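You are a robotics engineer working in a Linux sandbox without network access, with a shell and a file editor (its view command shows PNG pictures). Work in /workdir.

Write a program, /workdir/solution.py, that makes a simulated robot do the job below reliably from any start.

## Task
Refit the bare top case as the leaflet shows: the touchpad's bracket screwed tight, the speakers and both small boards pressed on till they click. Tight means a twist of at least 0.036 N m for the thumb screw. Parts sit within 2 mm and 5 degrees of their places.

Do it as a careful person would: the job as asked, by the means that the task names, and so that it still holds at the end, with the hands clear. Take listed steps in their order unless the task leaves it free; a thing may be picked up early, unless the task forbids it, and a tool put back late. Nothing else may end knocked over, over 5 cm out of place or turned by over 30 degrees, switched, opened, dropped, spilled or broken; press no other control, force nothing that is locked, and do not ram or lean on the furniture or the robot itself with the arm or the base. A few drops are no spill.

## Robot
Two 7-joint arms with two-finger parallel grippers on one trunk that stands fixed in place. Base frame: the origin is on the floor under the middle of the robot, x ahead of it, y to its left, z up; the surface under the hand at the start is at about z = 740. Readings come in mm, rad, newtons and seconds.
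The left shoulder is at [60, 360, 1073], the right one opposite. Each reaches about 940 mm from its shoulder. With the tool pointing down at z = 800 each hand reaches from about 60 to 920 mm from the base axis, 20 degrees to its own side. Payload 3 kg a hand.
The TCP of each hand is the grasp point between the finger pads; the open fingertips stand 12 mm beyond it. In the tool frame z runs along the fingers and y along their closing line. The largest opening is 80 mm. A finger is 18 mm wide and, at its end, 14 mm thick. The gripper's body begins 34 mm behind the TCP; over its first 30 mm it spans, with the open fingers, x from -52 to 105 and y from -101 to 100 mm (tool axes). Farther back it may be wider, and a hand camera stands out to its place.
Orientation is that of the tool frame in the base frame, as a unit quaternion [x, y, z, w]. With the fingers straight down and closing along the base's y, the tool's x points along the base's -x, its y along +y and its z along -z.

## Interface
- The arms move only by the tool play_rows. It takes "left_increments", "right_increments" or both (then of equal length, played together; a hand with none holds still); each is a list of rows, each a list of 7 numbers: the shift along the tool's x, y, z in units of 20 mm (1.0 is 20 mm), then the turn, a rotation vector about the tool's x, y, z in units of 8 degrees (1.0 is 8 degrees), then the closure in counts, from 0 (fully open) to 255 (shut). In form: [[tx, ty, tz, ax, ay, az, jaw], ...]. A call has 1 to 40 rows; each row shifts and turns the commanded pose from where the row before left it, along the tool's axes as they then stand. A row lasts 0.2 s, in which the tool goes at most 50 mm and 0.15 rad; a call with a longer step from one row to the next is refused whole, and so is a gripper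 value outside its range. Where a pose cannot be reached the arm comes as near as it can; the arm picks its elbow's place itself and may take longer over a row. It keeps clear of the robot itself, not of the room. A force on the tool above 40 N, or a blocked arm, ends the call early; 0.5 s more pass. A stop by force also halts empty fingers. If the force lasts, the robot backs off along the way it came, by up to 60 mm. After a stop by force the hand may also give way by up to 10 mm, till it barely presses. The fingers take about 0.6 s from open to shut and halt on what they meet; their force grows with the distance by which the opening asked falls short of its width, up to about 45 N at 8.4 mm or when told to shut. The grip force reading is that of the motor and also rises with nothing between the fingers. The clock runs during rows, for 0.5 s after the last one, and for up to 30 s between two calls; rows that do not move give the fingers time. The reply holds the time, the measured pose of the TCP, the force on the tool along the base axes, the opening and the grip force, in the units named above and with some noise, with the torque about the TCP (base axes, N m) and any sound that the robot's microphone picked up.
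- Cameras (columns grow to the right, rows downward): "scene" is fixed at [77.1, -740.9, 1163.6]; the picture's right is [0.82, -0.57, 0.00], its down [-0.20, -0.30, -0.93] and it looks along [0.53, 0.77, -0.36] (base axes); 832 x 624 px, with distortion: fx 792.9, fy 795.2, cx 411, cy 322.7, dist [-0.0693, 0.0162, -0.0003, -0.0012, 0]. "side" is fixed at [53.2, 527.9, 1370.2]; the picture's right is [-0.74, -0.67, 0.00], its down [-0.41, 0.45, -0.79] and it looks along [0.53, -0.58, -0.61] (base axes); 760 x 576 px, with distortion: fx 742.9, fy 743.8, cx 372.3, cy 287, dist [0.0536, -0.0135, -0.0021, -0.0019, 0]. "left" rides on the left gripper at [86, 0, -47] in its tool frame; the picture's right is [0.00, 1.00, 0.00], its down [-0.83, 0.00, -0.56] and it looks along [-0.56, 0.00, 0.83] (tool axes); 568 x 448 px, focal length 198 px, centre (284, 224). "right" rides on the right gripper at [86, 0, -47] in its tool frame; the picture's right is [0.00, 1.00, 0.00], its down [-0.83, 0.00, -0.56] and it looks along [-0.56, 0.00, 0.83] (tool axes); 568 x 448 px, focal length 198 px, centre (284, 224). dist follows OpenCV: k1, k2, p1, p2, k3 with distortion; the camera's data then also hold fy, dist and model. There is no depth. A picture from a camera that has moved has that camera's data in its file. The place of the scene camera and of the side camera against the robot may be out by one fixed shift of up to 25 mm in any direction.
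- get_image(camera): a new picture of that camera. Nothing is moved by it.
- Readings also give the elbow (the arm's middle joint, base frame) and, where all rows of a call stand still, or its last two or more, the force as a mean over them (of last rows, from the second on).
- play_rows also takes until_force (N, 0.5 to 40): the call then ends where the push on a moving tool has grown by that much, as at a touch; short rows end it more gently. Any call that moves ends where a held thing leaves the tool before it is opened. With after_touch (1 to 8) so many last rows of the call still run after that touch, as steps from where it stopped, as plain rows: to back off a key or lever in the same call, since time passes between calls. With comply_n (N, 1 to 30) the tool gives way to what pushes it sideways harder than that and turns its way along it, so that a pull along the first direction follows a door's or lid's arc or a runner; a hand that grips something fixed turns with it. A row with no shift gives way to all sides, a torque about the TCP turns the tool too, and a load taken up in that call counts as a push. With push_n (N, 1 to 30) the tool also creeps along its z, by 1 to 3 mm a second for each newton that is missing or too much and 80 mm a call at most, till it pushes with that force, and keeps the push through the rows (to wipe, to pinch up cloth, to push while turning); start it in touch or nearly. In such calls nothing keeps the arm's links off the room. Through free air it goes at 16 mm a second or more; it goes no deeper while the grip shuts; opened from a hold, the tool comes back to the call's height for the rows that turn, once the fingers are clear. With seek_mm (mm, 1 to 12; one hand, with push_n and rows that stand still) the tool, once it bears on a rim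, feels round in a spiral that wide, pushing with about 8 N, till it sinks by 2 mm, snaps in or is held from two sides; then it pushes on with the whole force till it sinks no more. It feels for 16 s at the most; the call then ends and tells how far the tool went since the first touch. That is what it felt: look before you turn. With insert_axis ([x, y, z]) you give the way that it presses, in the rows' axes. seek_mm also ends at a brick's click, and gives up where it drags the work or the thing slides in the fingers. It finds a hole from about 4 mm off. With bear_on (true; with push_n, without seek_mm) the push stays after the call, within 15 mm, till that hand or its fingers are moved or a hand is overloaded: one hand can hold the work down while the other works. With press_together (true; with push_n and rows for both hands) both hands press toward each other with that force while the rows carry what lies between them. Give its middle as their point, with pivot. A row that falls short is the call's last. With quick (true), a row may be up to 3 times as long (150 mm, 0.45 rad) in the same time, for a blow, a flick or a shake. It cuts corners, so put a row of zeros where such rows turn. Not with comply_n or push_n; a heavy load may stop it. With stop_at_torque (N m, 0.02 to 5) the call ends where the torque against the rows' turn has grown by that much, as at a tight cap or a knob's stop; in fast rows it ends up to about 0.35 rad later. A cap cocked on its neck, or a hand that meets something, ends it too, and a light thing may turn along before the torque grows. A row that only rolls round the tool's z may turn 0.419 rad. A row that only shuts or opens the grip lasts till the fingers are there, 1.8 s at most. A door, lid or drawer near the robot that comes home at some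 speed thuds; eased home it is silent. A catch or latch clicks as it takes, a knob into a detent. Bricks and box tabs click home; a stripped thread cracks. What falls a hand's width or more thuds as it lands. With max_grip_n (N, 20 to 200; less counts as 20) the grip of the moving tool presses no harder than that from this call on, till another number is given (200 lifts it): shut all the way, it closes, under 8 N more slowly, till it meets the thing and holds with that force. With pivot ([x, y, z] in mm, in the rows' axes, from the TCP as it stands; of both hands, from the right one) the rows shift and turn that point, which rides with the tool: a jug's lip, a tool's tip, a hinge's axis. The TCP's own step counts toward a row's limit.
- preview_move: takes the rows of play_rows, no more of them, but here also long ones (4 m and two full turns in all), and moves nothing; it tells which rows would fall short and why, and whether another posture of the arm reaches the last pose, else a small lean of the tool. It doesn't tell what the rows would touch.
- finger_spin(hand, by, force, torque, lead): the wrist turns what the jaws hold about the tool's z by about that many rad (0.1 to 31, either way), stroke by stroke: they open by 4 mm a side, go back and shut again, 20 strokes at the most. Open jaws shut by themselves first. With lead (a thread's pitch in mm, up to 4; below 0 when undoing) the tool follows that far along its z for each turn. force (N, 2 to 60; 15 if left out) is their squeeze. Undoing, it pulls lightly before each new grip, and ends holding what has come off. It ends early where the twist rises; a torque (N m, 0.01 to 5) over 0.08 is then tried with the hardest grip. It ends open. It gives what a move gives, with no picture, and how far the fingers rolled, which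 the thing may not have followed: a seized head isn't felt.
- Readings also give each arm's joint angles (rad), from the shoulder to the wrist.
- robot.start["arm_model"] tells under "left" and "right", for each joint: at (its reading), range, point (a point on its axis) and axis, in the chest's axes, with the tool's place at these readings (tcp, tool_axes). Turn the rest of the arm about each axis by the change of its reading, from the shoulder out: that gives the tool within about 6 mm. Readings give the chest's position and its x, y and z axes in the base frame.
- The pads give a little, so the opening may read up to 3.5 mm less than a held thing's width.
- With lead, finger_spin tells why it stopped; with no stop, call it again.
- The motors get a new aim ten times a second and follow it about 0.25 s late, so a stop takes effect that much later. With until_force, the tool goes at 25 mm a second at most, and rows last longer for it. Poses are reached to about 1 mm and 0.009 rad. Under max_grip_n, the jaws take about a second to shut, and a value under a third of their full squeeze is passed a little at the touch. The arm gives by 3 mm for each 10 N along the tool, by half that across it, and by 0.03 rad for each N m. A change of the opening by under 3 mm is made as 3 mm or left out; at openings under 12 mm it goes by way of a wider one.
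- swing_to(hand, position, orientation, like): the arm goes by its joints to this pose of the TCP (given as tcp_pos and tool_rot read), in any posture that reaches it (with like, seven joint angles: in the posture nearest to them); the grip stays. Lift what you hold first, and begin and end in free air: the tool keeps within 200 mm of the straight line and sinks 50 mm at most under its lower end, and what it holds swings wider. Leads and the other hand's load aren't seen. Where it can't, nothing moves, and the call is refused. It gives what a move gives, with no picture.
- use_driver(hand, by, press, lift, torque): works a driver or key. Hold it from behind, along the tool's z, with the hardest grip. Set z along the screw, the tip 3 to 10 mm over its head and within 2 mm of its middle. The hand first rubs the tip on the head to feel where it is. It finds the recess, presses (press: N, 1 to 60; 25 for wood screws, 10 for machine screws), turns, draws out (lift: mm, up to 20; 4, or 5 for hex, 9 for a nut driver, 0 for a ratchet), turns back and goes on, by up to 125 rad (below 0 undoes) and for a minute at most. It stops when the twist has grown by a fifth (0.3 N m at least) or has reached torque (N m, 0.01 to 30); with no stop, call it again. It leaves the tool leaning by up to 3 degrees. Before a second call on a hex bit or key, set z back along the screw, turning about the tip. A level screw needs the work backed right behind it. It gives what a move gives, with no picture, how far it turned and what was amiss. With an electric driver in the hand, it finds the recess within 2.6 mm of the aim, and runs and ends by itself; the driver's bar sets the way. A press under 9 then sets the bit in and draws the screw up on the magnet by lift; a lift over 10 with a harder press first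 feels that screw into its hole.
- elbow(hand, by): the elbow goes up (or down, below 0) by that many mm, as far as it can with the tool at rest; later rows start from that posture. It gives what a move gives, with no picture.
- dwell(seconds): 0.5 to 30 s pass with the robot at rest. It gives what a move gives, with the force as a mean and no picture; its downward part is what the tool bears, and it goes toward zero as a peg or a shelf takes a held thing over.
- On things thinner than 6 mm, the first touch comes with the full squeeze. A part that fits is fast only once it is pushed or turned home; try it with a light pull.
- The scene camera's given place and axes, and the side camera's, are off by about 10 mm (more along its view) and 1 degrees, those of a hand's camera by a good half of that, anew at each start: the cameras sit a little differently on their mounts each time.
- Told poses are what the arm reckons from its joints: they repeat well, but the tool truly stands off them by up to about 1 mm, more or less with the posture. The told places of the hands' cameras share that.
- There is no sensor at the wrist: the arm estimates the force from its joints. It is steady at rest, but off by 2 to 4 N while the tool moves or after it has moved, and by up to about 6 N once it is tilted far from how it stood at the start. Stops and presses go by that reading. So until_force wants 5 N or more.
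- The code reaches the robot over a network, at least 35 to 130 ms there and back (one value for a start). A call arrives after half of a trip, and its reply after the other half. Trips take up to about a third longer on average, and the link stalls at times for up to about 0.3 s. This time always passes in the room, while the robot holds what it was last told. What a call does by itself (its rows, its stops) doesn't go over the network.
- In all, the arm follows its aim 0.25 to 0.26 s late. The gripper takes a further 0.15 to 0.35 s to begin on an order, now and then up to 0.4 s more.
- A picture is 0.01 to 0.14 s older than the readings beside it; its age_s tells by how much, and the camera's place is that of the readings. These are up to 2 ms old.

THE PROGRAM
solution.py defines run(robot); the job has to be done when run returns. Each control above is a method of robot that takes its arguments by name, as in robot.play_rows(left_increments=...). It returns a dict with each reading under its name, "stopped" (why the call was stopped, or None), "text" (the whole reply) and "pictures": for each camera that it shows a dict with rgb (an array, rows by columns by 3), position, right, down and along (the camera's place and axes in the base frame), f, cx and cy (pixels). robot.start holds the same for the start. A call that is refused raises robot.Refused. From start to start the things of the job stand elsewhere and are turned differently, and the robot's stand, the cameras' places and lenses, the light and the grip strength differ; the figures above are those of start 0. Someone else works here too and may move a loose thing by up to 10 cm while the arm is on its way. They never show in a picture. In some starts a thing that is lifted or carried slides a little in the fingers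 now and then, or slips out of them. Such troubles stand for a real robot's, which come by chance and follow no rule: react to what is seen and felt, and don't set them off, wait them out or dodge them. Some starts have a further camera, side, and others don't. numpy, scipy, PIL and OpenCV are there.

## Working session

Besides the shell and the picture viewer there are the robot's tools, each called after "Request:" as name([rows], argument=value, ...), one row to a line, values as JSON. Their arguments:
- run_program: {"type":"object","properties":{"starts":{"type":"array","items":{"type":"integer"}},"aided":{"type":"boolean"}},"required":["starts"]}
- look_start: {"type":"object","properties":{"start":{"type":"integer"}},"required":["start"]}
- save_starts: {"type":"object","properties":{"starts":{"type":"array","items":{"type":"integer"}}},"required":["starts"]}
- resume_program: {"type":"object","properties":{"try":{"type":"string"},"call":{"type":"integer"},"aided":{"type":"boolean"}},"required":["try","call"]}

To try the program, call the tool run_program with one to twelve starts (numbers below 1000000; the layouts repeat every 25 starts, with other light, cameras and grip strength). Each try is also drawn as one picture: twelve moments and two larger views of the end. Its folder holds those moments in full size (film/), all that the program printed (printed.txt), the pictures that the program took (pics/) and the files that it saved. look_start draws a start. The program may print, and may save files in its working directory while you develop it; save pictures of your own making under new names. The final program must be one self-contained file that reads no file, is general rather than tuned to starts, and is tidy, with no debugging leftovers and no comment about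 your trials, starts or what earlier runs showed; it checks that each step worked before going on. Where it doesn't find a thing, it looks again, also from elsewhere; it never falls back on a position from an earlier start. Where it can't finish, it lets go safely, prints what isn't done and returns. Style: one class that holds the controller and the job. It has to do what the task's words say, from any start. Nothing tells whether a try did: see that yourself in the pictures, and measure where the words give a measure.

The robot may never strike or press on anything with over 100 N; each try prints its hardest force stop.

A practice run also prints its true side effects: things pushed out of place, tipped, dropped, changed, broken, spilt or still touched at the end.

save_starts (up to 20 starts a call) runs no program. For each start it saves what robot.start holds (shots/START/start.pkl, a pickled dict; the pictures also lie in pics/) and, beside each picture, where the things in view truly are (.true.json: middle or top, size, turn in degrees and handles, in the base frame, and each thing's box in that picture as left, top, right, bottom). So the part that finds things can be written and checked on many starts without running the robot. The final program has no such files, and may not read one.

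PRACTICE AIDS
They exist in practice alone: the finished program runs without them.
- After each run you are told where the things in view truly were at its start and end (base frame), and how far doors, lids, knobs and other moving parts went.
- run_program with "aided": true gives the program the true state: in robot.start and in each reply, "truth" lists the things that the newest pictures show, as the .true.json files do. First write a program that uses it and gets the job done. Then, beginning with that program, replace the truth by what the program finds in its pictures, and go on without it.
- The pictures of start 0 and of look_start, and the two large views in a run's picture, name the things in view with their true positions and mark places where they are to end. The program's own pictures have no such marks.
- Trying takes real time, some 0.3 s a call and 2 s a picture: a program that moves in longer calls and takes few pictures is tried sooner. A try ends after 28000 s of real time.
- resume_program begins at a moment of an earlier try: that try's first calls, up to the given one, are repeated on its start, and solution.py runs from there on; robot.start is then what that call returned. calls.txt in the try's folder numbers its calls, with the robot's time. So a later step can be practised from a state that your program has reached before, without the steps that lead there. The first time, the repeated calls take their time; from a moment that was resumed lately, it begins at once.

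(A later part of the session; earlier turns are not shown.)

```bash
cd /workdir; ls; wc -l src/*; cat build.sh; cat src/a_geometry* src/b_shapes*
```

```text
build.sh
dev
lst.py
pics
runs
shots
solution.py
src
src_v1
src_v2
src_v3
src_v4
src_v5
src_v6
start0
   94 src/a_geometry.py
  145 src/b_shapes.py
  122 src/c_models.py
  341 src/d_vision.py
   88 src/e_grips.py
  809 src/f_class.py
 1599 total
#!/bin/bash
cd /workdir; cat src/[a-f]_*.py > solution.py
[ "$1" = dev ] && cat dev/harness.py >> solution.py
python -c "import ast;ast.parse(open('solution.py').read())" && wc -l solution.py
"""Refit a laptop's top case with two arms, guided by the cameras on their hands."""
import math
from contextlib import suppress
from functools import partial
from itertools import product
from types import SimpleNamespace as Record

import cv2
import numpy as np
from scipy import fft
from scipy.optimize import least_squares
from scipy.spatial.transform import Rotation


# ---------------------------------------------------------------- poses (mm, degrees)

def turn(*vector):
    """Rotation matrix of a rotation vector."""
    return cv2.Rodrigues(np.radians(np.array(vector, float)))[0]


def pose(position=(0, 0, 0), rotation=np.eye(3)):
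    matrix = np.eye(4)
    matrix[:3, :3], matrix[:3, 3] = rotation, position
    return matrix


def level(x, y, z, yaw=0):
    return pose((x, y, z), turn(0, 0, yaw))


def tipped(angle):
    return pose(rotation=turn(0, angle, 0))


def nudge(six):
    """Pose of a shift and a rotation vector."""
    return pose(six[:3], turn(*six[3:6]))


def six_of(matrix):
    return np.r_[matrix[:3, 3], Rotation.from_matrix(matrix[:3, :3]).as_rotvec(degrees=True)]


def inverse(matrix):
    return pose(-matrix[:3, 3] @ matrix[:3, :3], matrix[:3, :3].T)


def moved(matrix, points):
    return np.asarray(points, float) @ matrix[:3, :3].T + matrix[:3, 3]


def carried(matrices, points):
    """The same points at each of several poses."""
    matrices = np.asarray(matrices)
    return points @ matrices[:, :3, :3].transpose(0, 2, 1) + matrices[:, None, :3, 3]


def shifted(matrix, shift):
    return pose(shift) @ matrix


def raised(matrix, height):
    return shifted(matrix, (0, 0, height))


def heading(matrix):
    return math.degrees(math.atan2(matrix[1, 0] - matrix[0, 1], matrix[0, 0] + matrix[1, 1]))


def tilt(matrix):
    return math.degrees(math.acos(np.clip(matrix[2, 2], -1, 1)))


def roll(matrix):
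    """How far a pose is tipped about its own y."""
    return math.degrees(math.atan2(-matrix[2, 0], matrix[2, 2]))


def wrapped(angle, period=360):
    return (angle + period / 2) % period - period / 2


def apart(a, b):
    """Distance of two poses as seen from above."""
    return math.hypot(*(a[:2, 3] - b[:2, 3]))


def around(matrix, radius):
    """The square area (x from, x to, y from, y to) about a pose."""
    x, y = matrix[:2, 3]
    return x - radius, x + radius, y - radius, y + radius



# ---------------------------------------------------------------- shapes
# A shape is a list of solids and of points on its edges. A solid is (x, y, half length, half
# width, bottom, top, round); an edge point is (place, direction, side it is seen from).

def line(a, b, seen_from=(0, 0, 0), step=2.0):
    a, b = np.array(a, float), np.array(b, float)
    length = np.linalg.norm(b - a)
    count = max(2, round(length / step))
    along = np.arange(1, count + 1)[:, None] / (count + 1)
    return np.hstack([a + along * (b - a), np.tile(np.r_[(b - a) / length, seen_from], (count, 1))])


def outline(x, y, a, b, z, side=0, step=2.0):
    """A rectangle; side 1 keeps the edges that face the eye, side -1 the others."""
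    corners = np.array([(x - a, y - b, z), (x + a, y - b, z), (x + a, y + b, z), (x - a, y + b, z)])
    outward = side * np.array([(0, -1, 0), (1, 0, 0), (0, 1, 0), (-1, 0, 0)])
    return np.vstack([line(corners[i], corners[(i + 1) % 4], outward[i], step) for i in range(4)])


def circle(x, y, radius, z, side=0, count=None):
    angle = np.linspace(0, 2 * np.pi, count or max(10, round(4 * radius)), endpoint=False)
    cos, sin, zero = np.cos(angle), np.sin(angle), 0 * angle
    return np.c_[x + radius * cos, y + radius * sin, z + zero, -sin, cos, zero, side * cos, side * sin, zero]


def mark(*edges):
    return [], np.vstack(edges)


def beneath(*edges):
    """Edges that show only when a thing has been tipped over."""
    edges = np.vstack(edges)
    edges[:, 6:] = 0, 0, -1
    return [], edges


def plate(x, y, a, b, bottom, top, step=2.0):
    """A box so thin that the two edges of a side merge in a picture."""
    edges = [outline(x, y, a, b, top, -1, step), outline(x, y, a, b, (bottom + top) / 2, 1, step)]
    return [(x, y, a, b, bottom, top, 0)], np.vstack(edges)


def block(x, y, a, b, bottom, top, step=2.0):
    edges = [outline(x, y, a, b, top, 0, step), outline(x, y, a, b, bottom, 1, step)]
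    edges += [line((x + i * a, y + j * b, bottom), (x + i * a, y + j * b, top)) for i in (-1, 1) for j in (-1, 1)]
    return [(x, y, a, b, bottom, top, 0)], np.vstack(edges)


def flange(x, half, bottom, top):
    edges = [line((x, -half, top), (x, half, top), step=4)]
    edges += [line((x, y, bottom), (x, y, top)) for y in (-half, half)]
    return [(x, 0, 0.5, half, bottom, top, 0)], np.vstack(edges)


def drum(x, y, radius, bottom, top, count=None):
    edges = [circle(x, y, radius, top, 0, count), circle(x, y, radius, bottom, 0, count)]
    return [(x, y, radius, radius, bottom, top, 1)], np.vstack(edges)


def solid(x, y, a, b, bottom, top, is_round=0):
    return [(x, y, a, b, bottom, top, is_round)], np.zeros((0, 9))


def stadium(radius, straight, z):
    ends = circle(0, 0, radius, z, count=18)
    ends[:, 1] += straight * np.sign(ends[:, 1])
    return np.vstack([ends] + [line((x, -straight, z), (x, straight, z)) for x in (-radius, radius)])


def shape(*pieces, flanks=False):
    return Record(solids=np.array([s for piece in pieces for s in piece[0]], float).reshape(-1, 7),
                  edges=np.vstack([piece[1] for piece in pieces]), flanks=flanks)


def hidden(solids, eye, points):
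    """Which points lie behind or inside one of the solids, as seen from the eye."""
    ray = (points - eye)[:, None, :]
    ray = np.where(np.abs(ray) < 1e-6, 1e-6, ray)
    middle = np.c_[solids[:, :2], solids[:, 4:6].mean(1)] - eye
    half = np.c_[solids[:, 2:4], (solids[:, 5] - solids[:, 4]) / 2] - 0.08
    enter = (middle / ray - half / np.abs(ray)).max(2)
    leave = (middle / ray + half / np.abs(ray)).min(2)
    square = (ray[..., :2] ** 2).sum(2)
    nearest = (ray[..., :2] * middle[:, :2]).sum(2) / square
    chord = np.sqrt(np.maximum(nearest ** 2 - ((middle[:, :2] ** 2).sum(1) - half[:, 0] ** 2) / square, 0))
    is_round = solids[:, 6] > 0
    enter = np.where(is_round, np.maximum(enter, nearest - chord), enter)
    leave = np.where(is_round, np.minimum(leave, nearest + chord), leave)
    return ((enter < leave) & (enter < 1) & (leave > 0)).any(1)


def contour(form, eye):
    """Places and directions of the edge points that an eye sees, in the shape's frame."""
    edges = [form.edges]
    for x, y, radius, _, bottom, top, is_round in form.solids if form.flanks else ():
        distance = math.hypot(eye[0] - x, eye[1] - y)
        if is_round and distance > 2 * radius:
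            for sign in (-1, 1):
                angle = math.atan2(eye[1] - y, eye[0] - x) + sign * math.acos(radius / distance)
                at = (x + radius * math.cos(angle), y + radius * math.sin(angle))
                edges.append(line((*at, bottom), (*at, top), step=1))
    edges = np.vstack(edges)
    edges = edges[((eye - edges[:, :3]) * edges[:, 6:]).sum(1) >= 0]
    if len(form.solids):
        edges = edges[~hidden(form.solids, eye, edges[:, :3])]
    return edges[:, :3], edges[:, 3:6]


def clearance(things, points):
    """The least gap between things and each set of points; a gap upward counts double."""
    least = np.full(points.shape[:-2], 40.0)
    for thing in things:
        local = np.moveaxis(moved(inverse(thing.pose), points), -1, 0)
        low, high = local.reshape(3, -1).min(1), local.reshape(3, -1).max(1)
        for x, y, a, b, bottom, top, is_round in thing.form.solids:
            if max(x - a - high[0], low[0] - x - a, y - b - high[1], low[1] - y - b, 2 * (low[2] - top)) < 40:
                dx, dy = np.abs(local[0] - x), np.abs(local[1] - y)
                beside = np.hypot(dx, dy) - a if is_round else np.maximum(dx - a, dy - b)
                above = np.maximum(2 * (local[2] - top), bottom - 6 - local[2])
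                least = np.minimum(least, np.maximum(beside, above).min(-1))
    return least


def surface(things, points):
    """The height of the things' tops at points (x, y)."""
    heights = np.zeros(points.shape[:-1])
    for thing in things:
        local = (points - thing.pose[:2, 3]) @ thing.pose[:2, :2]
        for x, y, a, b, _, top, _ in thing.form.solids:
            inside = (np.abs(local - (x, y)) < (a, b)).all(-1)
            heights = np.maximum(heights, inside * (thing.pose[2, 3] + top))
    return heights


def cloud(xs, ys, zs):
    return np.stack(np.meshgrid(xs, ys, zs), -1).reshape(-1, 3).astype(float)


def underside(form):
    """Points that cover the bottoms of a shape's solids."""
    return np.vstack([cloud(np.linspace(x - a, x + a, 2 + int(a / 4)), np.linspace(y - b, y + b, 2 + int(b / 4)), [z])
                      for x, y, a, b, z, _, _ in form.solids])
```

```bash
cd /workdir; cat src/c_models* src/d_vision*
```

```text
# ---------------------------------------------------------------- the case, the job board and the parts
# The case's frame lies in the middle of its floor, x toward the keyboard. A part's frame lies in the
# middle of its bottom, y along it; a screw's in the middle of its head, z away from the shank.

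BOTH = (-1, 1)
BENCH_HEIGHT = 740
BENCH, MAT = -12.5, -4.5
WINDOW_X = -50.15
HOLES = [(WINDOW_X + x, y) for y in (54.5, -54.5) for x in (18, -18)]
PINS = [(WINDOW_X, 54.5), (WINDOW_X, -54.5), (46, 78), (46, -78), (-31, 122), (-31, 88), (-31, -84), (-31, -126),
        (-69, 131.7), (-69, 78.3), (-69, -78.3), (-69, -131.7)]

CASE = shape(mark(outline(35.95, 0, 44.03, 131.05, 0.5, step=4), outline(16.48, -1.27, 17.85, 66.9, 0.9, step=3),
                  outline(66.67, 43.25, 6.5, 9.3, 0.9), outline(WINDOW_X, 0, 22.35, 41.4, 0, 1, 3),
                  outline(0, 0, 93.6, 143.6, 3.7, -1, 5), *[circle(*hole, 3.5, 2.7, -1, 16) for hole in HOLES],
                  *[circle(*hole, 1.25, 2.7, 0, 8) for hole in HOLES]))
GROUND = shape(solid(0, 0, 2000, 2000, -99, BENCH), solid(-35, 0, 170, 390, -99, MAT),
               solid(-83, 0, 10.6, 143.6, -99, 0), solid(32.9, 0, 60.7, 143.6, -99, 0.5),
               *[solid(0, side * 92.5, 93.6, 51.1, -99, 0) for side in BOTH])
FIXTURES = shape(*[solid(side * 91, 0, 3, 144, MAT, 3.7) for side in BOTH],
                 *[solid(0, side * 142.5, 94, 1.5, MAT, 3.7) for side in BOTH],
                 *[solid(i * 87, j * 147, 13, 3, MAT, 2) for i in BOTH for j in BOTH],
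                 *[solid(i * 97, j * 137, 3, 13, MAT, 2) for i in BOTH for j in BOTH],
                 *[solid(*pin, 1.5, 1.5, 0, 9, 1) for pin in PINS], *[solid(*hole, 3.5, 3.5, 0, 2.7, 1) for hole in HOLES],
                 solid(78, -250, 13, 68, MAT, 8), solid(50, 237, 13, 25, MAT, 4), solid(-45, 250, 18, 43, MAT, 4),
                 solid(-135.5, 200, 7, 18, MAT, 3.5), solid(-135.5, 300, 7, 18, MAT, 3.5),
                 solid(-10, -215, 6.5, 15.5, MAT, 3.5), solid(-10, -305, 8, 18, MAT, 3.5),
                 solid(-106.7, -225, 14, 9, MAT, 4), solid(-103.3, -325, 14, 9, MAT, 4), solid(120, 330, 14, 43, MAT, 42),
                 solid(0, 750, 400, 300, BENCH, 120), solid(0, -820, 400, 300, BENCH, 60))
LEAFLET = shape(mark(line((0, -210, 0), (0, 210, 0), step=6),
                     *[line((0, side * 210, 0), (135, side * 210, 265), step=6) for side in BOTH]))
LEAFLET_ROOM, UNSEEN_LEAFLET_ROOM = (
    shape(*[solid(94 + z / 2, 0, 100, half, z, z + 10) for z in range(0, 280, 10)]) for half in (245, 400))

SCREW = shape(drum(0, 0, 4.8, -3.3, 3.3, 28), drum(0, 0, 1.15, -7.7, -3.3, 4), flanks=True)
SCREW_HEAD = shape(drum(0, 0, 4.8, -3.3, 3.3, 28), flanks=True)
THUMB_SCREW = Record(form=SCREW, depth=2, clicks=False)
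UPRIGHT, LEANING, LYING, UPSIDE_DOWN = 0, 46, 90, 180
SCREW_HEIGHT = {UPRIGHT: 7.7, LEANING: 5.9, LYING: 4.9, UPSIDE_DOWN: 3.4}
SCREW_STARTED, SCREW_TIGHT = 10.5, 7.5

# Of each part: the height of its main edges; where along it, from which sides, how wide and how far
# above its bottom the fingers take it; and how far it sinks onto its place from the first possible touch.
TOUCHPAD = Record(
    form=shape(plate(0, 0, 26, 46, 4.2, 5.2, 3), plate(0, 0, 18.05, 36.05, 5.2, 6.3, 3),
               block(0, 18, 6.9, 6.9, 6.3, 15), solid(0, 0, 22, 41, 0, 4)),
    plane=5.5, grips=[18], yaws=(0, 90, 180, 270), width=14, tip=8.5, depth=4.5, symmetric=False, clicks=False)
BRACKET = Record(
    form=shape(plate(0, 0, 27, 60.9, 0, 1.1, 4), *[flange(side * 26.3, 30, 1.1, 6.8) for side in BOTH],
               mark(outline(0, 18, 9.9, 9.9, 1.1), outline(0, -18.1, 2.1, 18.1, 1.1, step=3),
                    *[circle(x, y, 1.9 if x else 1.6, 1.1) for x in (-18, 0, 18) for y in (-54.45, 54.45)])),
    plane=1, grips=[0, -15, 15], yaws=(90, 270), width=54, tip=2.7, depth=8.5, symmetric=False, clicks=False)
SPEAKER = Record(
    form=shape(block(0, 0, 8.15, 21.55, 0, 9.15), *[solid(0, side * 26.8, 5.4, 5.4, 0, 2.6, 1) for side in BOTH],
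               mark(stadium(6, 7.15, 9.15), stadium(3.3, 7.15, 9.15),
                    *[circle(0, side * 26.8, radius, 2.65) for side in BOTH for radius in (1.9, 5.4)]),
               beneath(outline(0, 0, 8.15, 21.55, 0), *[circle(0, side * 26.8, radius, 0) for side in BOTH for radius in (1.9, 5.4)])),
    plane=9, grips=[0], yaws=(90, 270), width=16.5, tip=5, depth=8, symmetric=True, clicks=True)
POWER_BOARD = Record(
    form=shape(plate(0, 0, 9.05, 22, 0.8, 1.2), block(0, 4.45, 6, 6.5, 1.2, 8.8), plate(0, -7.8, 2.7, 2.7, 2.6, 4.2),
               mark(*[circle(0, side * 17.05, 1.9, 1.2) for side in BOTH])),
    plane=2, grips=[4.45], yaws=(90, 270), width=12, tip=3.2, depth=6.5, symmetric=False, clicks=True)
PORT_BOARD = Record(
    form=shape(plate(0, 0, 12, 26, 0.8, 1.2), block(0, -6.7, 6.35, 7.6, 1.2, 8.2), block(0, 10.95, 7, 3, 1.2, 5),
               mark(*[circle(0, side * 21, 1.9, 1.2) for side in BOTH])),
    plane=2, grips=[-6.7], yaws=(90, 270), width=13, tip=3.2, depth=6.5, symmetric=False, clicks=True)
BAR = Record(
    form=shape(plate(0, 0, 7.85, 84.8, 0, 1.3, 4), *[flange(side * 7.4, 59.8, 1.3, 7.4) for side in BOTH],
               mark(*[circle(0, side * 77.9, 2.1, 1.3, count=16) for side in BOTH])),
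    plane=1, grips=[0, -25, 25, -45, 45], yaws=(90, 270), width=16, tip=2.4, depth=8, symmetric=True, clicks=False)

STEPS_BEFORE_SCREWS = [("touchpad", TOUCHPAD, (WINDOW_X, 0, -3.8)), ("bracket", BRACKET, (WINDOW_X, 0, 2.7))]
STEPS_AFTER_SCREWS = [("left speaker", SPEAKER, (-69, 105, 0.2)), ("right speaker", SPEAKER, (-69, -105, 0.2)),
                      ("power button board", POWER_BOARD, (-31.1, 105, 2)), ("port board", PORT_BOARD, (-31.1, -105, 2)),
                      ("support bar", BAR, (45.95, 0, 1))]


# ---------------------------------------------------------------- the hands

SIDE = {"left": 1, "right": -1}
OTHER = {"left": "right", "right": "left"}
DOWN = np.diag([-1.0, 1, -1])
FINGERTIP = 12.3
LEANS = (0, -8, -15, -20, 10, 20, 25, 30, 38, 46)
CAMERA = pose((86, 0, -47), np.array([[0, -0.8269, -0.5623], [1, 0, 0], [0, -0.5623, 0.8269]]))


def pointing(yaw, lean=0):
    """The tool's rotation: straight down, leant about the closing line, and turned about the vertical."""
    return turn(0, 0, yaw) @ turn(0, lean, 0) @ DOWN


def hand_points(closed, opened):
    """Points on the hand, in the tool's frame, while the jaws move between two openings."""
    inner, outer = closed / 2, opened / 2 + 14
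    pad = np.linspace(inner, outer, math.ceil((outer - inner) / 3) + 1)
    finger = np.vstack([cloud(np.linspace(-9, 9, 7), pad, [FINGERTIP]), cloud((-9, 0, 9), (inner, outer), (7, 0)),
                        cloud((-11, 11), [outer + 5], [-8]), cloud((-12, 12), [outer + 16], [-20])])
    body = np.vstack([cloud((-26, 0, 26), np.linspace(-101, 101, 11), [-36]), cloud((-34, 34), (-101, 0, 101), [-95])])
    camera = np.vstack([cloud([101], (-16, 16), [-36]), cloud([114], (-16, 16), [-62])])
    return np.vstack([finger, finger * (1, -1, 1), body, camera, circle(0, 0, 90, -115, count=12)[:, :3],
                      circle(0, 0, 100, -200, count=12)[:, :3]])


def hand_outlines(opening):
    """Corners of convex pieces that hide the room from the hand's camera."""
    pieces = [cloud((-33, 33), (-102, 102), (-33, -50))]
    for half, profile in ((10, [(-0.7, 13), (15, 13), (-0.7, -10), (19, -10)]), (12, [(16, -2), (4, -8), (20, -36), (43, -33)])):
        pieces += [[(x, side * (opening / 2 + y), z) for x in (-half, half) for y, z in profile] for side in BOTH]
    return pieces


def pads(opening):
    """The edges of the finger pads that the hand's camera sees well."""
    edges = []
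    for side in BOTH:
        a, b, c = side * (opening / 2 + np.array([0, 9, 14]))
        edges += [line((9.1, a, 9.7), (9.1, c, 9.7), step=0.5), line((9.1, b, -5), (9.1, b, 9.7), step=0.7),
                  line((9.1, c, -3), (9.1, c, 9.7), step=0.7), line((-9.4, a, -5), (-9.4, b, -5), step=0.5)]
    return shape(mark(*edges))


# ---------------------------------------------------------------- vision
# A view holds a picture, its lens, the camera's pose and the pixels that the hand leaves free.

def view_of(picture, position, opening, mount):
    """The view of a hand camera's picture, taken with the TCP at a position."""
    left, _, right = np.linalg.svd(np.c_[picture["right"], picture["down"], picture["along"]])
    rotation = left @ right
    view = Record(image=np.asarray(picture["rgb"], np.float32), focal=picture["f"], opening=opening,
                  centre=np.array([picture["cx"], picture["cy"]]) - 0.5,
                  told=pose(position + rotation @ CAMERA[:3, :3].T @ CAMERA[:3, 3], rotation))
    return mounted(view, mount)


def mounted(view, mount):
    """Give a view the pose of a camera that is off its drawn place by mount."""
    free = np.ones(view.image.shape[:2], np.uint8)
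    for corners in hand_outlines(view.opening):
        pixels = project(view, moved(inverse(CAMERA @ mount), corners))
        cv2.fillConvexPoly(free, cv2.convexHull(pixels.round().astype(np.int32)), 0)
    view.camera, view.free = view.told @ mount, free > 0
    return view


def project(view, points):
    """Pixels of points given in the camera's frame."""
    return view.centre + view.focal * points[..., :2] / np.maximum(points[..., 2:], 1)


def sample(image, pixels):
    flat = pixels.astype(np.float32).reshape(pixels.shape[0], -1, 2)
    values = cv2.remap(image, flat, None, cv2.INTER_LINEAR, borderMode=cv2.BORDER_REPLICATE)
    return values.reshape(pixels.shape[:-1] + image.shape[2:])


def in_sight(view, pixels):
    """Which pixels lie in the picture and show nothing of the hand."""
    inside = ((pixels > 5) & (pixels < np.array(view.free.shape[::-1]) - 6)).all(-1)
    index = np.where(inside[..., None], pixels, 0).round().astype(int)
    return inside & view.free[index[..., 1], index[..., 0]]


def visible(view, form, to_camera, blockers=()):
    """Edge points of a shape that a view shows: places, pixels and normals in the picture."""
    points, directions = contour(form, inverse(to_camera)[:3, 3])
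    seen = moved(to_camera, points)
    pixels = project(view, seen)
    along = project(view, moved(to_camera, points + 0.1 * directions)) - pixels
    length = np.linalg.norm(along, axis=1)
    keep = in_sight(view, pixels) & (seen[:, 2] > 25) & (length > 0.02 * view.focal / np.abs(seen[:, 2]))
    for thing in blockers:
        to_thing = inverse(thing.pose) @ view.camera
        keep[keep] = ~hidden(thing.form.solids, to_thing[:3, 3], moved(to_thing, seen[keep]))
    along = along[keep] / length[keep, None]
    return points[keep], pixels[keep], along[:, ::-1] * (1, -1)


def trace(view, pixels, normals, reach):
    """The most likely edge along each normal: its offset in pixels and its contrast."""
    step = max(0.25, reach / 10)
    steps = np.arange(-reach - 4 * step, reach + 4.01 * step, step)
    across = pixels[:, None] + steps[:, None] * normals[:, None]
    along = (normals[:, ::-1] * (1, -1))[:, None]
    profile = sum(sample(view.image, across + k * along) for k in (-0.8, 0, 0.8)) / 3
    slope = np.linalg.norm(profile[:, 4:] - profile[:, :-4], axis=2) / math.sqrt(3)
    slope = cv2.GaussianBlur(slope, (5, 1), 1.2)
    middle, steps = slope[:, 2:-2], steps[4:-4]
    peak = (middle >= slope[:, 1:-3]) & (middle >= slope[:, 3:-1])
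    merit = peak * middle ** (0.5 if reach <= 2 else 1) * np.exp(-0.7 * (steps / reach) ** 2)
    best, row = merit.argmax(1), np.arange(len(slope))
    before, at, after = slope[row, best], slope[row, best + 2], slope[row, best + 4]
    refinement = np.clip((before - after) / np.minimum(before - 2 * at + after, -1e-3), -1, 1)
    return steps[best] + step * refinement, at * (merit[row, best] > 0)


def adjust(sightings, to_cameras, start, spread, reaches, blockers=()):
    """Fit parameters so that the edges of shapes meet those in the views.

    sightings are pairs of a shape and a view; to_cameras turns the parameters into the pose of each
    shape in its camera, and spread is how far each parameter may be from zero. Gives the parameters
    and the share of the edges that the pictures bear out.
    """
    values, support, count = np.array(start, float), 0.0, 0
    for reach in reaches:
        matches, trusts, support, count = [], [], 0.0, 0
        for index, ((form, view), to_camera) in enumerate(zip(sightings, to_cameras(values))):
            points, pixels, normals = visible(view, form, to_camera, blockers)
            if len(points):
                offset, contrast = trace(view, pixels, normals, reach)
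                matches.append((index, view, points, normals, (pixels * normals).sum(1) + offset))
                trusts.append(np.clip((contrast - 2) / 5, 0, 1))
                support += (trusts[-1] * np.exp(-(offset / 0.9) ** 2)).sum()
                count += len(points)
        if count < 12:
            return values, 0.0

        def errors(trial):
            poses = to_cameras(trial)
            return np.concatenate([(project(view, moved(poses[i], points)) * normals).sum(1) - found
                                   for i, view, points, normals, found in matches])

        trust, error = np.concatenate(trusts) / max(1, reach / 2) ** 2, errors(values)
        slopes = np.stack([(errors(values + step) - error) / 0.01 for step in 0.01 * np.eye(len(values))], 1)
        change, stiffness = np.zeros(len(values)), 1 / np.square(spread)
        for width in (reach / 2, reach / 3, reach / 4, reach / 4):
            weight = trust / (1 + ((error + slopes @ change) / width) ** 2)
            change = -np.linalg.solve(slopes.T @ (slopes * weight[:, None]) + np.diag(stiffness),
                                      slopes.T @ (weight * error) + stiffness * values)
        values += change
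    return values, support / count


def fit(form, guess, views, spread, reaches=(5, 3, 2, 1.5, 1.5), blockers=()):
    """The pose near a guess at which a shape fits the views, and how well it does."""
    cameras = [inverse(view.camera) @ guess for view in views]

    def to_cameras(values):
        change = nudge(values)
        return [camera @ change for camera in cameras]

    values, support = adjust([(form, view) for view in views], to_cameras, np.zeros(6), spread, reaches, blockers)
    return guess @ nudge(values), support


def grid(area, step):
    """Points (x, y) that cover an area (x from, x to, y from, y to)."""
    xs, ys = np.arange(area[0], area[1], step), np.arange(area[2], area[3], step)
    return np.stack(np.meshgrid(xs, ys, indexing="ij"), -1).astype(float)


def plan_view(view, points, height):
    """A view laid out on a grid at some height: colours, and where the view shows them."""
    seen = moved(inverse(view.camera), np.dstack([points, np.broadcast_to(height, points.shape[:2])]))
    pixels = project(view, seen)
    return sample(view.image, pixels), in_sight(view, pixels) & (seen[..., 2] > 25)


def edge_field(views, points, height):
    """Edges of the views' plan as complex numbers whose angle is twice the edge's direction."""
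    total, weights = 0, 1e-3
    for view in views:
        colours, shown = plan_view(view, points, height)
        dx, dy = (cv2.Sobel(colours, -1, *order, scale=1 / 8) for order in ((0, 1), (1, 0)))
        doubled = ((dx + 1j * dy) ** 2).mean(2)
        offset = np.linalg.norm(points - view.camera[:2, 3], axis=2)
        above = view.camera[2, 3] - height
        weight = shown * (100 * above / (offset ** 2 + above ** 2)) ** 2
        total = total + weight * doubled / (np.abs(doubled) + 30)
        weights = weights + weight
    return total / weights


def search(form, heights, views, area, yaws, step, count, angle=UPRIGHT):
    """The best poses of a shape, tipped by an angle, in an area; heights are (of its frame, of its main edges over that)."""
    base, plane = heights
    points, directions = (moved(tipped(angle), each) for each in contour(form, moved(tipped(-angle), (0, 0, 1e4))))
    keep = (np.abs(points[:, 2] - plane) < 3.1) & (np.abs(directions[:, 2]) < 0.5)
    places = (points[keep, 0] + 1j * points[keep, 1]) / step
    doubled = -(directions[keep, 0] + 1j * directions[keep, 1]) ** 2
    margin = math.ceil(np.abs(places).max()) + 2
    points = grid(np.array(area) + margin * step * np.array([-1, 1, -1, 1]), step)
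    size = [fft.next_fast_len(n) for n in points.shape[:2]]
    blur = np.exp(-12 * (fft.fftfreq(size[0])[:, None] ** 2 + fft.fftfreq(size[1]) ** 2))
    spectrum = (fft.fft2(edge_field(views, points, base + plane), size) * blur).astype(np.complex64)
    points = points[margin:-margin, margin:-margin]
    best, best_yaw = np.zeros(points.shape[:2], np.float32), np.zeros(points.shape[:2])
    groups = [group for group in (doubled.real > 0, doubled.real <= 0) if group.any()]
    for yaw in yaws:
        spin, score = np.exp(1j * math.radians(yaw)), 1
        for group in groups:
            template, turned = np.zeros(size, np.complex64), places[group] * spin
            np.add.at(template, (turned.real.round().astype(int), turned.imag.round().astype(int)), doubled[group] * spin ** 2)
            match = fft.ifft2(spectrum * fft.fft2(template).conj()).real[margin:, margin:] / group.sum()
            score = score * np.maximum(match[:best.shape[0], :best.shape[1]], 0) ** (0.25 + group.mean() / 2)
        best_yaw[score > best] = yaw
        best = np.maximum(best, score)
    return [level(*points[i, j], base, best_yaw[i, j]) @ tipped(angle) for i, j in peaks(best, round(6 / step), count)]


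def peaks(score, radius, count):
    """Indices of the highest local maxima of a map."""
    score = score.astype(np.float32)
    tops = np.argwhere((score >= cv2.dilate(score, np.ones((2 * radius + 1,) * 2))) & (score > 0))
    tops = tops[np.argsort(-score[tops[:, 0], tops[:, 1]])[:5 * count]]
    twins = np.tril(np.abs(tops[:, None] - tops).max(2) <= radius, -1)
    return tops[~twins.any(1)][:count]


def calibrate(views, case):
    """Find a camera's mount from its views of the case, taken from far to near with open jaws."""
    values, spread = np.zeros(12), np.array([8, 8, 8, 1, 1, 1, 20, 20, 1.5, 0.05, 0.05, 2])
    seen = []

    def to_cameras(trial):
        cases = [inverse(view.told @ nudge(trial[:6])) @ case @ nudge(trial[6:]) for view in views]
        return cases + [inverse(CAMERA @ nudge(trial[:6]))] * len(views)

    def misfit(trial):
        gaps = [six_of(inverse(found) @ expected) * (1, 1, 1, 2, 2, 2) * support ** 2
                for (found, support), expected in zip(seen, to_cameras(trial))]
        return np.concatenate(gaps + [trial / spread])

    for view in views:
        mounted(view, nudge(values[:6]))
        guesses = [case @ nudge(values[6:])]
        for lift in (0,) if seen else (-8, 0, 8):
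            yaws = heading(guesses[0]) + np.arange(-2, 3)
            guesses += search(CASE, (guesses[0][2, 3] + lift, 0.5), [view], around(guesses[0], 30), yaws, 2, 1)
        found, support = best_of(fit(CASE, guess, [view], (5, 5, 5, 1, 1, 1), (5, 4, 3, 2, 1.5)) for guess in guesses)
        seen.append((inverse(view.camera) @ found, support))
        values = least_squares(misfit, values, loss="soft_l1").x
    sightings = [(CASE, mounted(view, nudge(values[:6]))) for view in views]
    values, _ = adjust(sightings, to_cameras, values, spread, (3, 2))
    sightings += [(pads(view.opening), Record(**{**vars(view), "free": np.ones_like(view.free)})) for view in views]
    values, support = adjust(sightings, to_cameras, values, spread, (4, 3, 2, 1.5, 1.5))
    return nudge(values[:6]), case @ nudge(values[6:]), support


def best_of(fits):
    return max(fits, key=lambda found: found[1], default=(None, 0))


def nearest_views(views, position, count=3):
    """The views that show a point best."""
    def distance(view):
        seen = moved(inverse(view.camera), position)
        return np.linalg.norm(seen) + 1000 * (seen[2] < 25 or not in_sight(view, project(view, seen)))
    return sorted(views, key=distance)[:count]


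def looks_dark(view, points):
    """Whether most of some points are much darker than the picture is on the whole."""
    colours = sample(view.image, project(view, moved(inverse(view.camera), points)))
    return np.median(colours.max(-1)) < 0.48 * np.percentile(view.image.max(2), 70)


def fit_part(kind, guess, views, blockers=()):
    """Fit a part either way round; it lies level unless it fits clearly better aslant.

    Any straight rim matches a part's long edges, so its ends have to show as well.
    """
    views = nearest_views(views, guess[:3, 3])
    measure = partial(fit, kind.form, views=views, spread=(3, 3, 3, 4, 4, 4), reaches=(6, 4, 3, 2, 1.5, 1.5), blockers=blockers)
    guesses = [guess @ level(0, 0, 0, yaw) for yaw in ((0,) if kind.symmetric else (0, 180))]
    aslant, support = best_of(map(measure, guesses))
    if 0.38 < support < 0.65:
        rolled = best_of(measure(each @ tipped(angle)) for each in guesses for angle in (-28, 28))
        aslant, support = rolled if rolled[1] > support + 0.08 else (aslant, support)
    if tilt(aslant) > 4:
        aslant, support = best_of([(aslant, support), measure(aslant)])
    flat = fit(kind.form, level(*aslant[:3, 3], heading(aslant)), views, (2, 2, 2, 0.1, 0.1, 2), (3, 2, 1.5, 1.5), blockers)
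    found, support = flat if flat[1] > support - 0.07 else (aslant, support)
    if kind is SPEAKER and tilt(found) > 20 and not looks_dark(views[0], moved(found, cloud([0], range(-15, 16, 5), [3]))):
        support -= 0.25
    ends = shape((kind.form.solids, kind.form.edges[np.abs(kind.form.edges[:, 4]) < 0.7]))
    return found, min(support, fit(ends, found, views, [0.1] * 6, [1.5], blockers)[1] + 0.22)


def find_part(kind, views, area, floor, others):
    """The pose and support of what looks most like a part in an area.

    The parts that click look alike, so known ones are left out. A speaker may have fallen on its side.
    """
    alike, best = [other for other in others if kind.clicks and other.kind.clicks], (None, 0)
    for angle, height, plane in [(UPRIGHT, 0, kind.plane)] + [(LYING, 8, 7)] * (kind is SPEAKER):
        ranked, yaws = [], np.arange(0, 180 if kind.symmetric and not angle else 360, 230 / kind.form.edges[:, 1].max()) - 90
        for lift in (-3, 0.5, 4, 8) if best[1] < 0.7 else ():
            guesses = search(kind.form, (floor + height + lift, plane), views, area, yaws, 1.5, 50, angle)
            ranked += enumerate(guess for guess in guesses if all(apart(guess, other.pose) > 16 for other in alike))
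        for rank, guess in sorted(ranked, key=lambda item: item[0]):
            if rank < 8 or best[1] < 0.7:
                best = best_of([best, fit_part(kind, guess, views)])
    return best


def dark_spots(views, points):
    """How much each point looks like the middle of a dark thing of a screw head's size."""
    total, weights = 0, 0.2
    for view in views:
        light = np.log(cv2.GaussianBlur(view.image.max(2), (0, 0), 0.7) + 12)
        seen = moved(inverse(view.camera), points).astype(np.float32)
        distance = np.linalg.norm(seen, axis=-1, keepdims=True)
        across = np.cross(seen, np.float32([0, 1, 0]))
        across /= np.linalg.norm(across, axis=-1, keepdims=True)
        upward = np.cross(seen / distance, across)
        core, ring = (np.stack([project(view, seen + radius * (math.cos(angle) * across + math.sin(angle) * upward))
                                for angle in np.arange(count) * 2 * np.pi / count], -2) for radius, count in ((2.5, 5), (9, 10)))
        darkness = np.sort(sample(light, ring))[..., 1:4].mean(-1) - sample(light, core).mean(-1)
        weight = in_sight(view, core).all(-1) * (seen[..., 2] > 25) * np.minimum(220 / distance[..., 0], 1.3) ** 2
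        total, weights = total + weight * np.clip(darkness, -0.2, 0.8), weights + weight
    return total / weights


def brightened(view):
    """A view in which edges in the dark count as much as those in the light."""
    return Record(**{**vars(view), "image": 80 * np.log(view.image + 12)})


def edge_picture(view):
    """A view's edges as vectors of up to unit length whose angle is twice that of the edge's normal."""
    dx, dy = (cv2.Sobel(view.image, -1, *order, scale=1 / 8) for order in ((1, 0), (0, 1)))
    doubled = ((dx + 1j * dy) ** 2).mean(2)
    doubled /= np.abs(doubled) + 5 * np.sqrt(np.abs(doubled)) + 1e-6
    return np.dstack([doubled.real, doubled.imag]).astype(np.float32)


def fit_screw(views, position, floors):
    """The pose of a screw that rests on one of the floors near a position, and how well it fits."""
    views = list(map(brightened, views))
    shifts, edges = cloud(np.arange(-6, 6.1, 0.6), np.arange(-6, 6.1, 0.6), (-0.4, 0.4)), list(map(edge_picture, views))

    def best_shift(guess):
        total, count = np.zeros(len(shifts)), 1
        for view, edge in zip(views, edges):
            to_camera = inverse(view.camera)
            _, pixels, normals = visible(view, SCREW, to_camera @ guess)
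            if len(pixels):
                slide = project(view, moved(to_camera, guess[:3, 3] + shifts)) - project(view, moved(to_camera, guess[:3, 3]))
                doubled = np.c_[normals[:, 0] ** 2 - normals[:, 1] ** 2, 2 * normals.prod(1)]
                total, count = total + (sample(edge, pixels + slide[:, None]) * doubled).sum((1, 2)), count + len(pixels)
        return shifted(guess, shifts[total.argmax()]), total.max() / count

    fits = []
    for ground in np.unique(surface(floors, position[:2] + shifts[:, :2]).round()):
        for angle, height in SCREW_HEIGHT.items():
            guess, score = best_of(best_shift(level(*position[:2], ground + height, yaw) @ tipped(angle))
                                   for yaw in (range(0, 360, 12) if angle % 180 else [0]))
            found, support = fit(SCREW, guess, views, screw_spread(guess), [1.5] * 3)
            rests = abs(surface(floors, found[:2, 3]) - ground) < 1.5
            fits.append((found, score + support / 2 - 0.15 * (not rests)))
    return best_of(fits)


def screw_spread(screw):
    """How far a screw may be off its pose: it turns only about the vertical."""
    return np.r_[1, 1, 1, 0.1 + 3 * np.abs(screw[2, :3]) * (1, 1, 0)]


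def posture(screw):
    return min(SCREW_HEIGHT, key=lambda angle: abs(angle - tilt(screw)))
```

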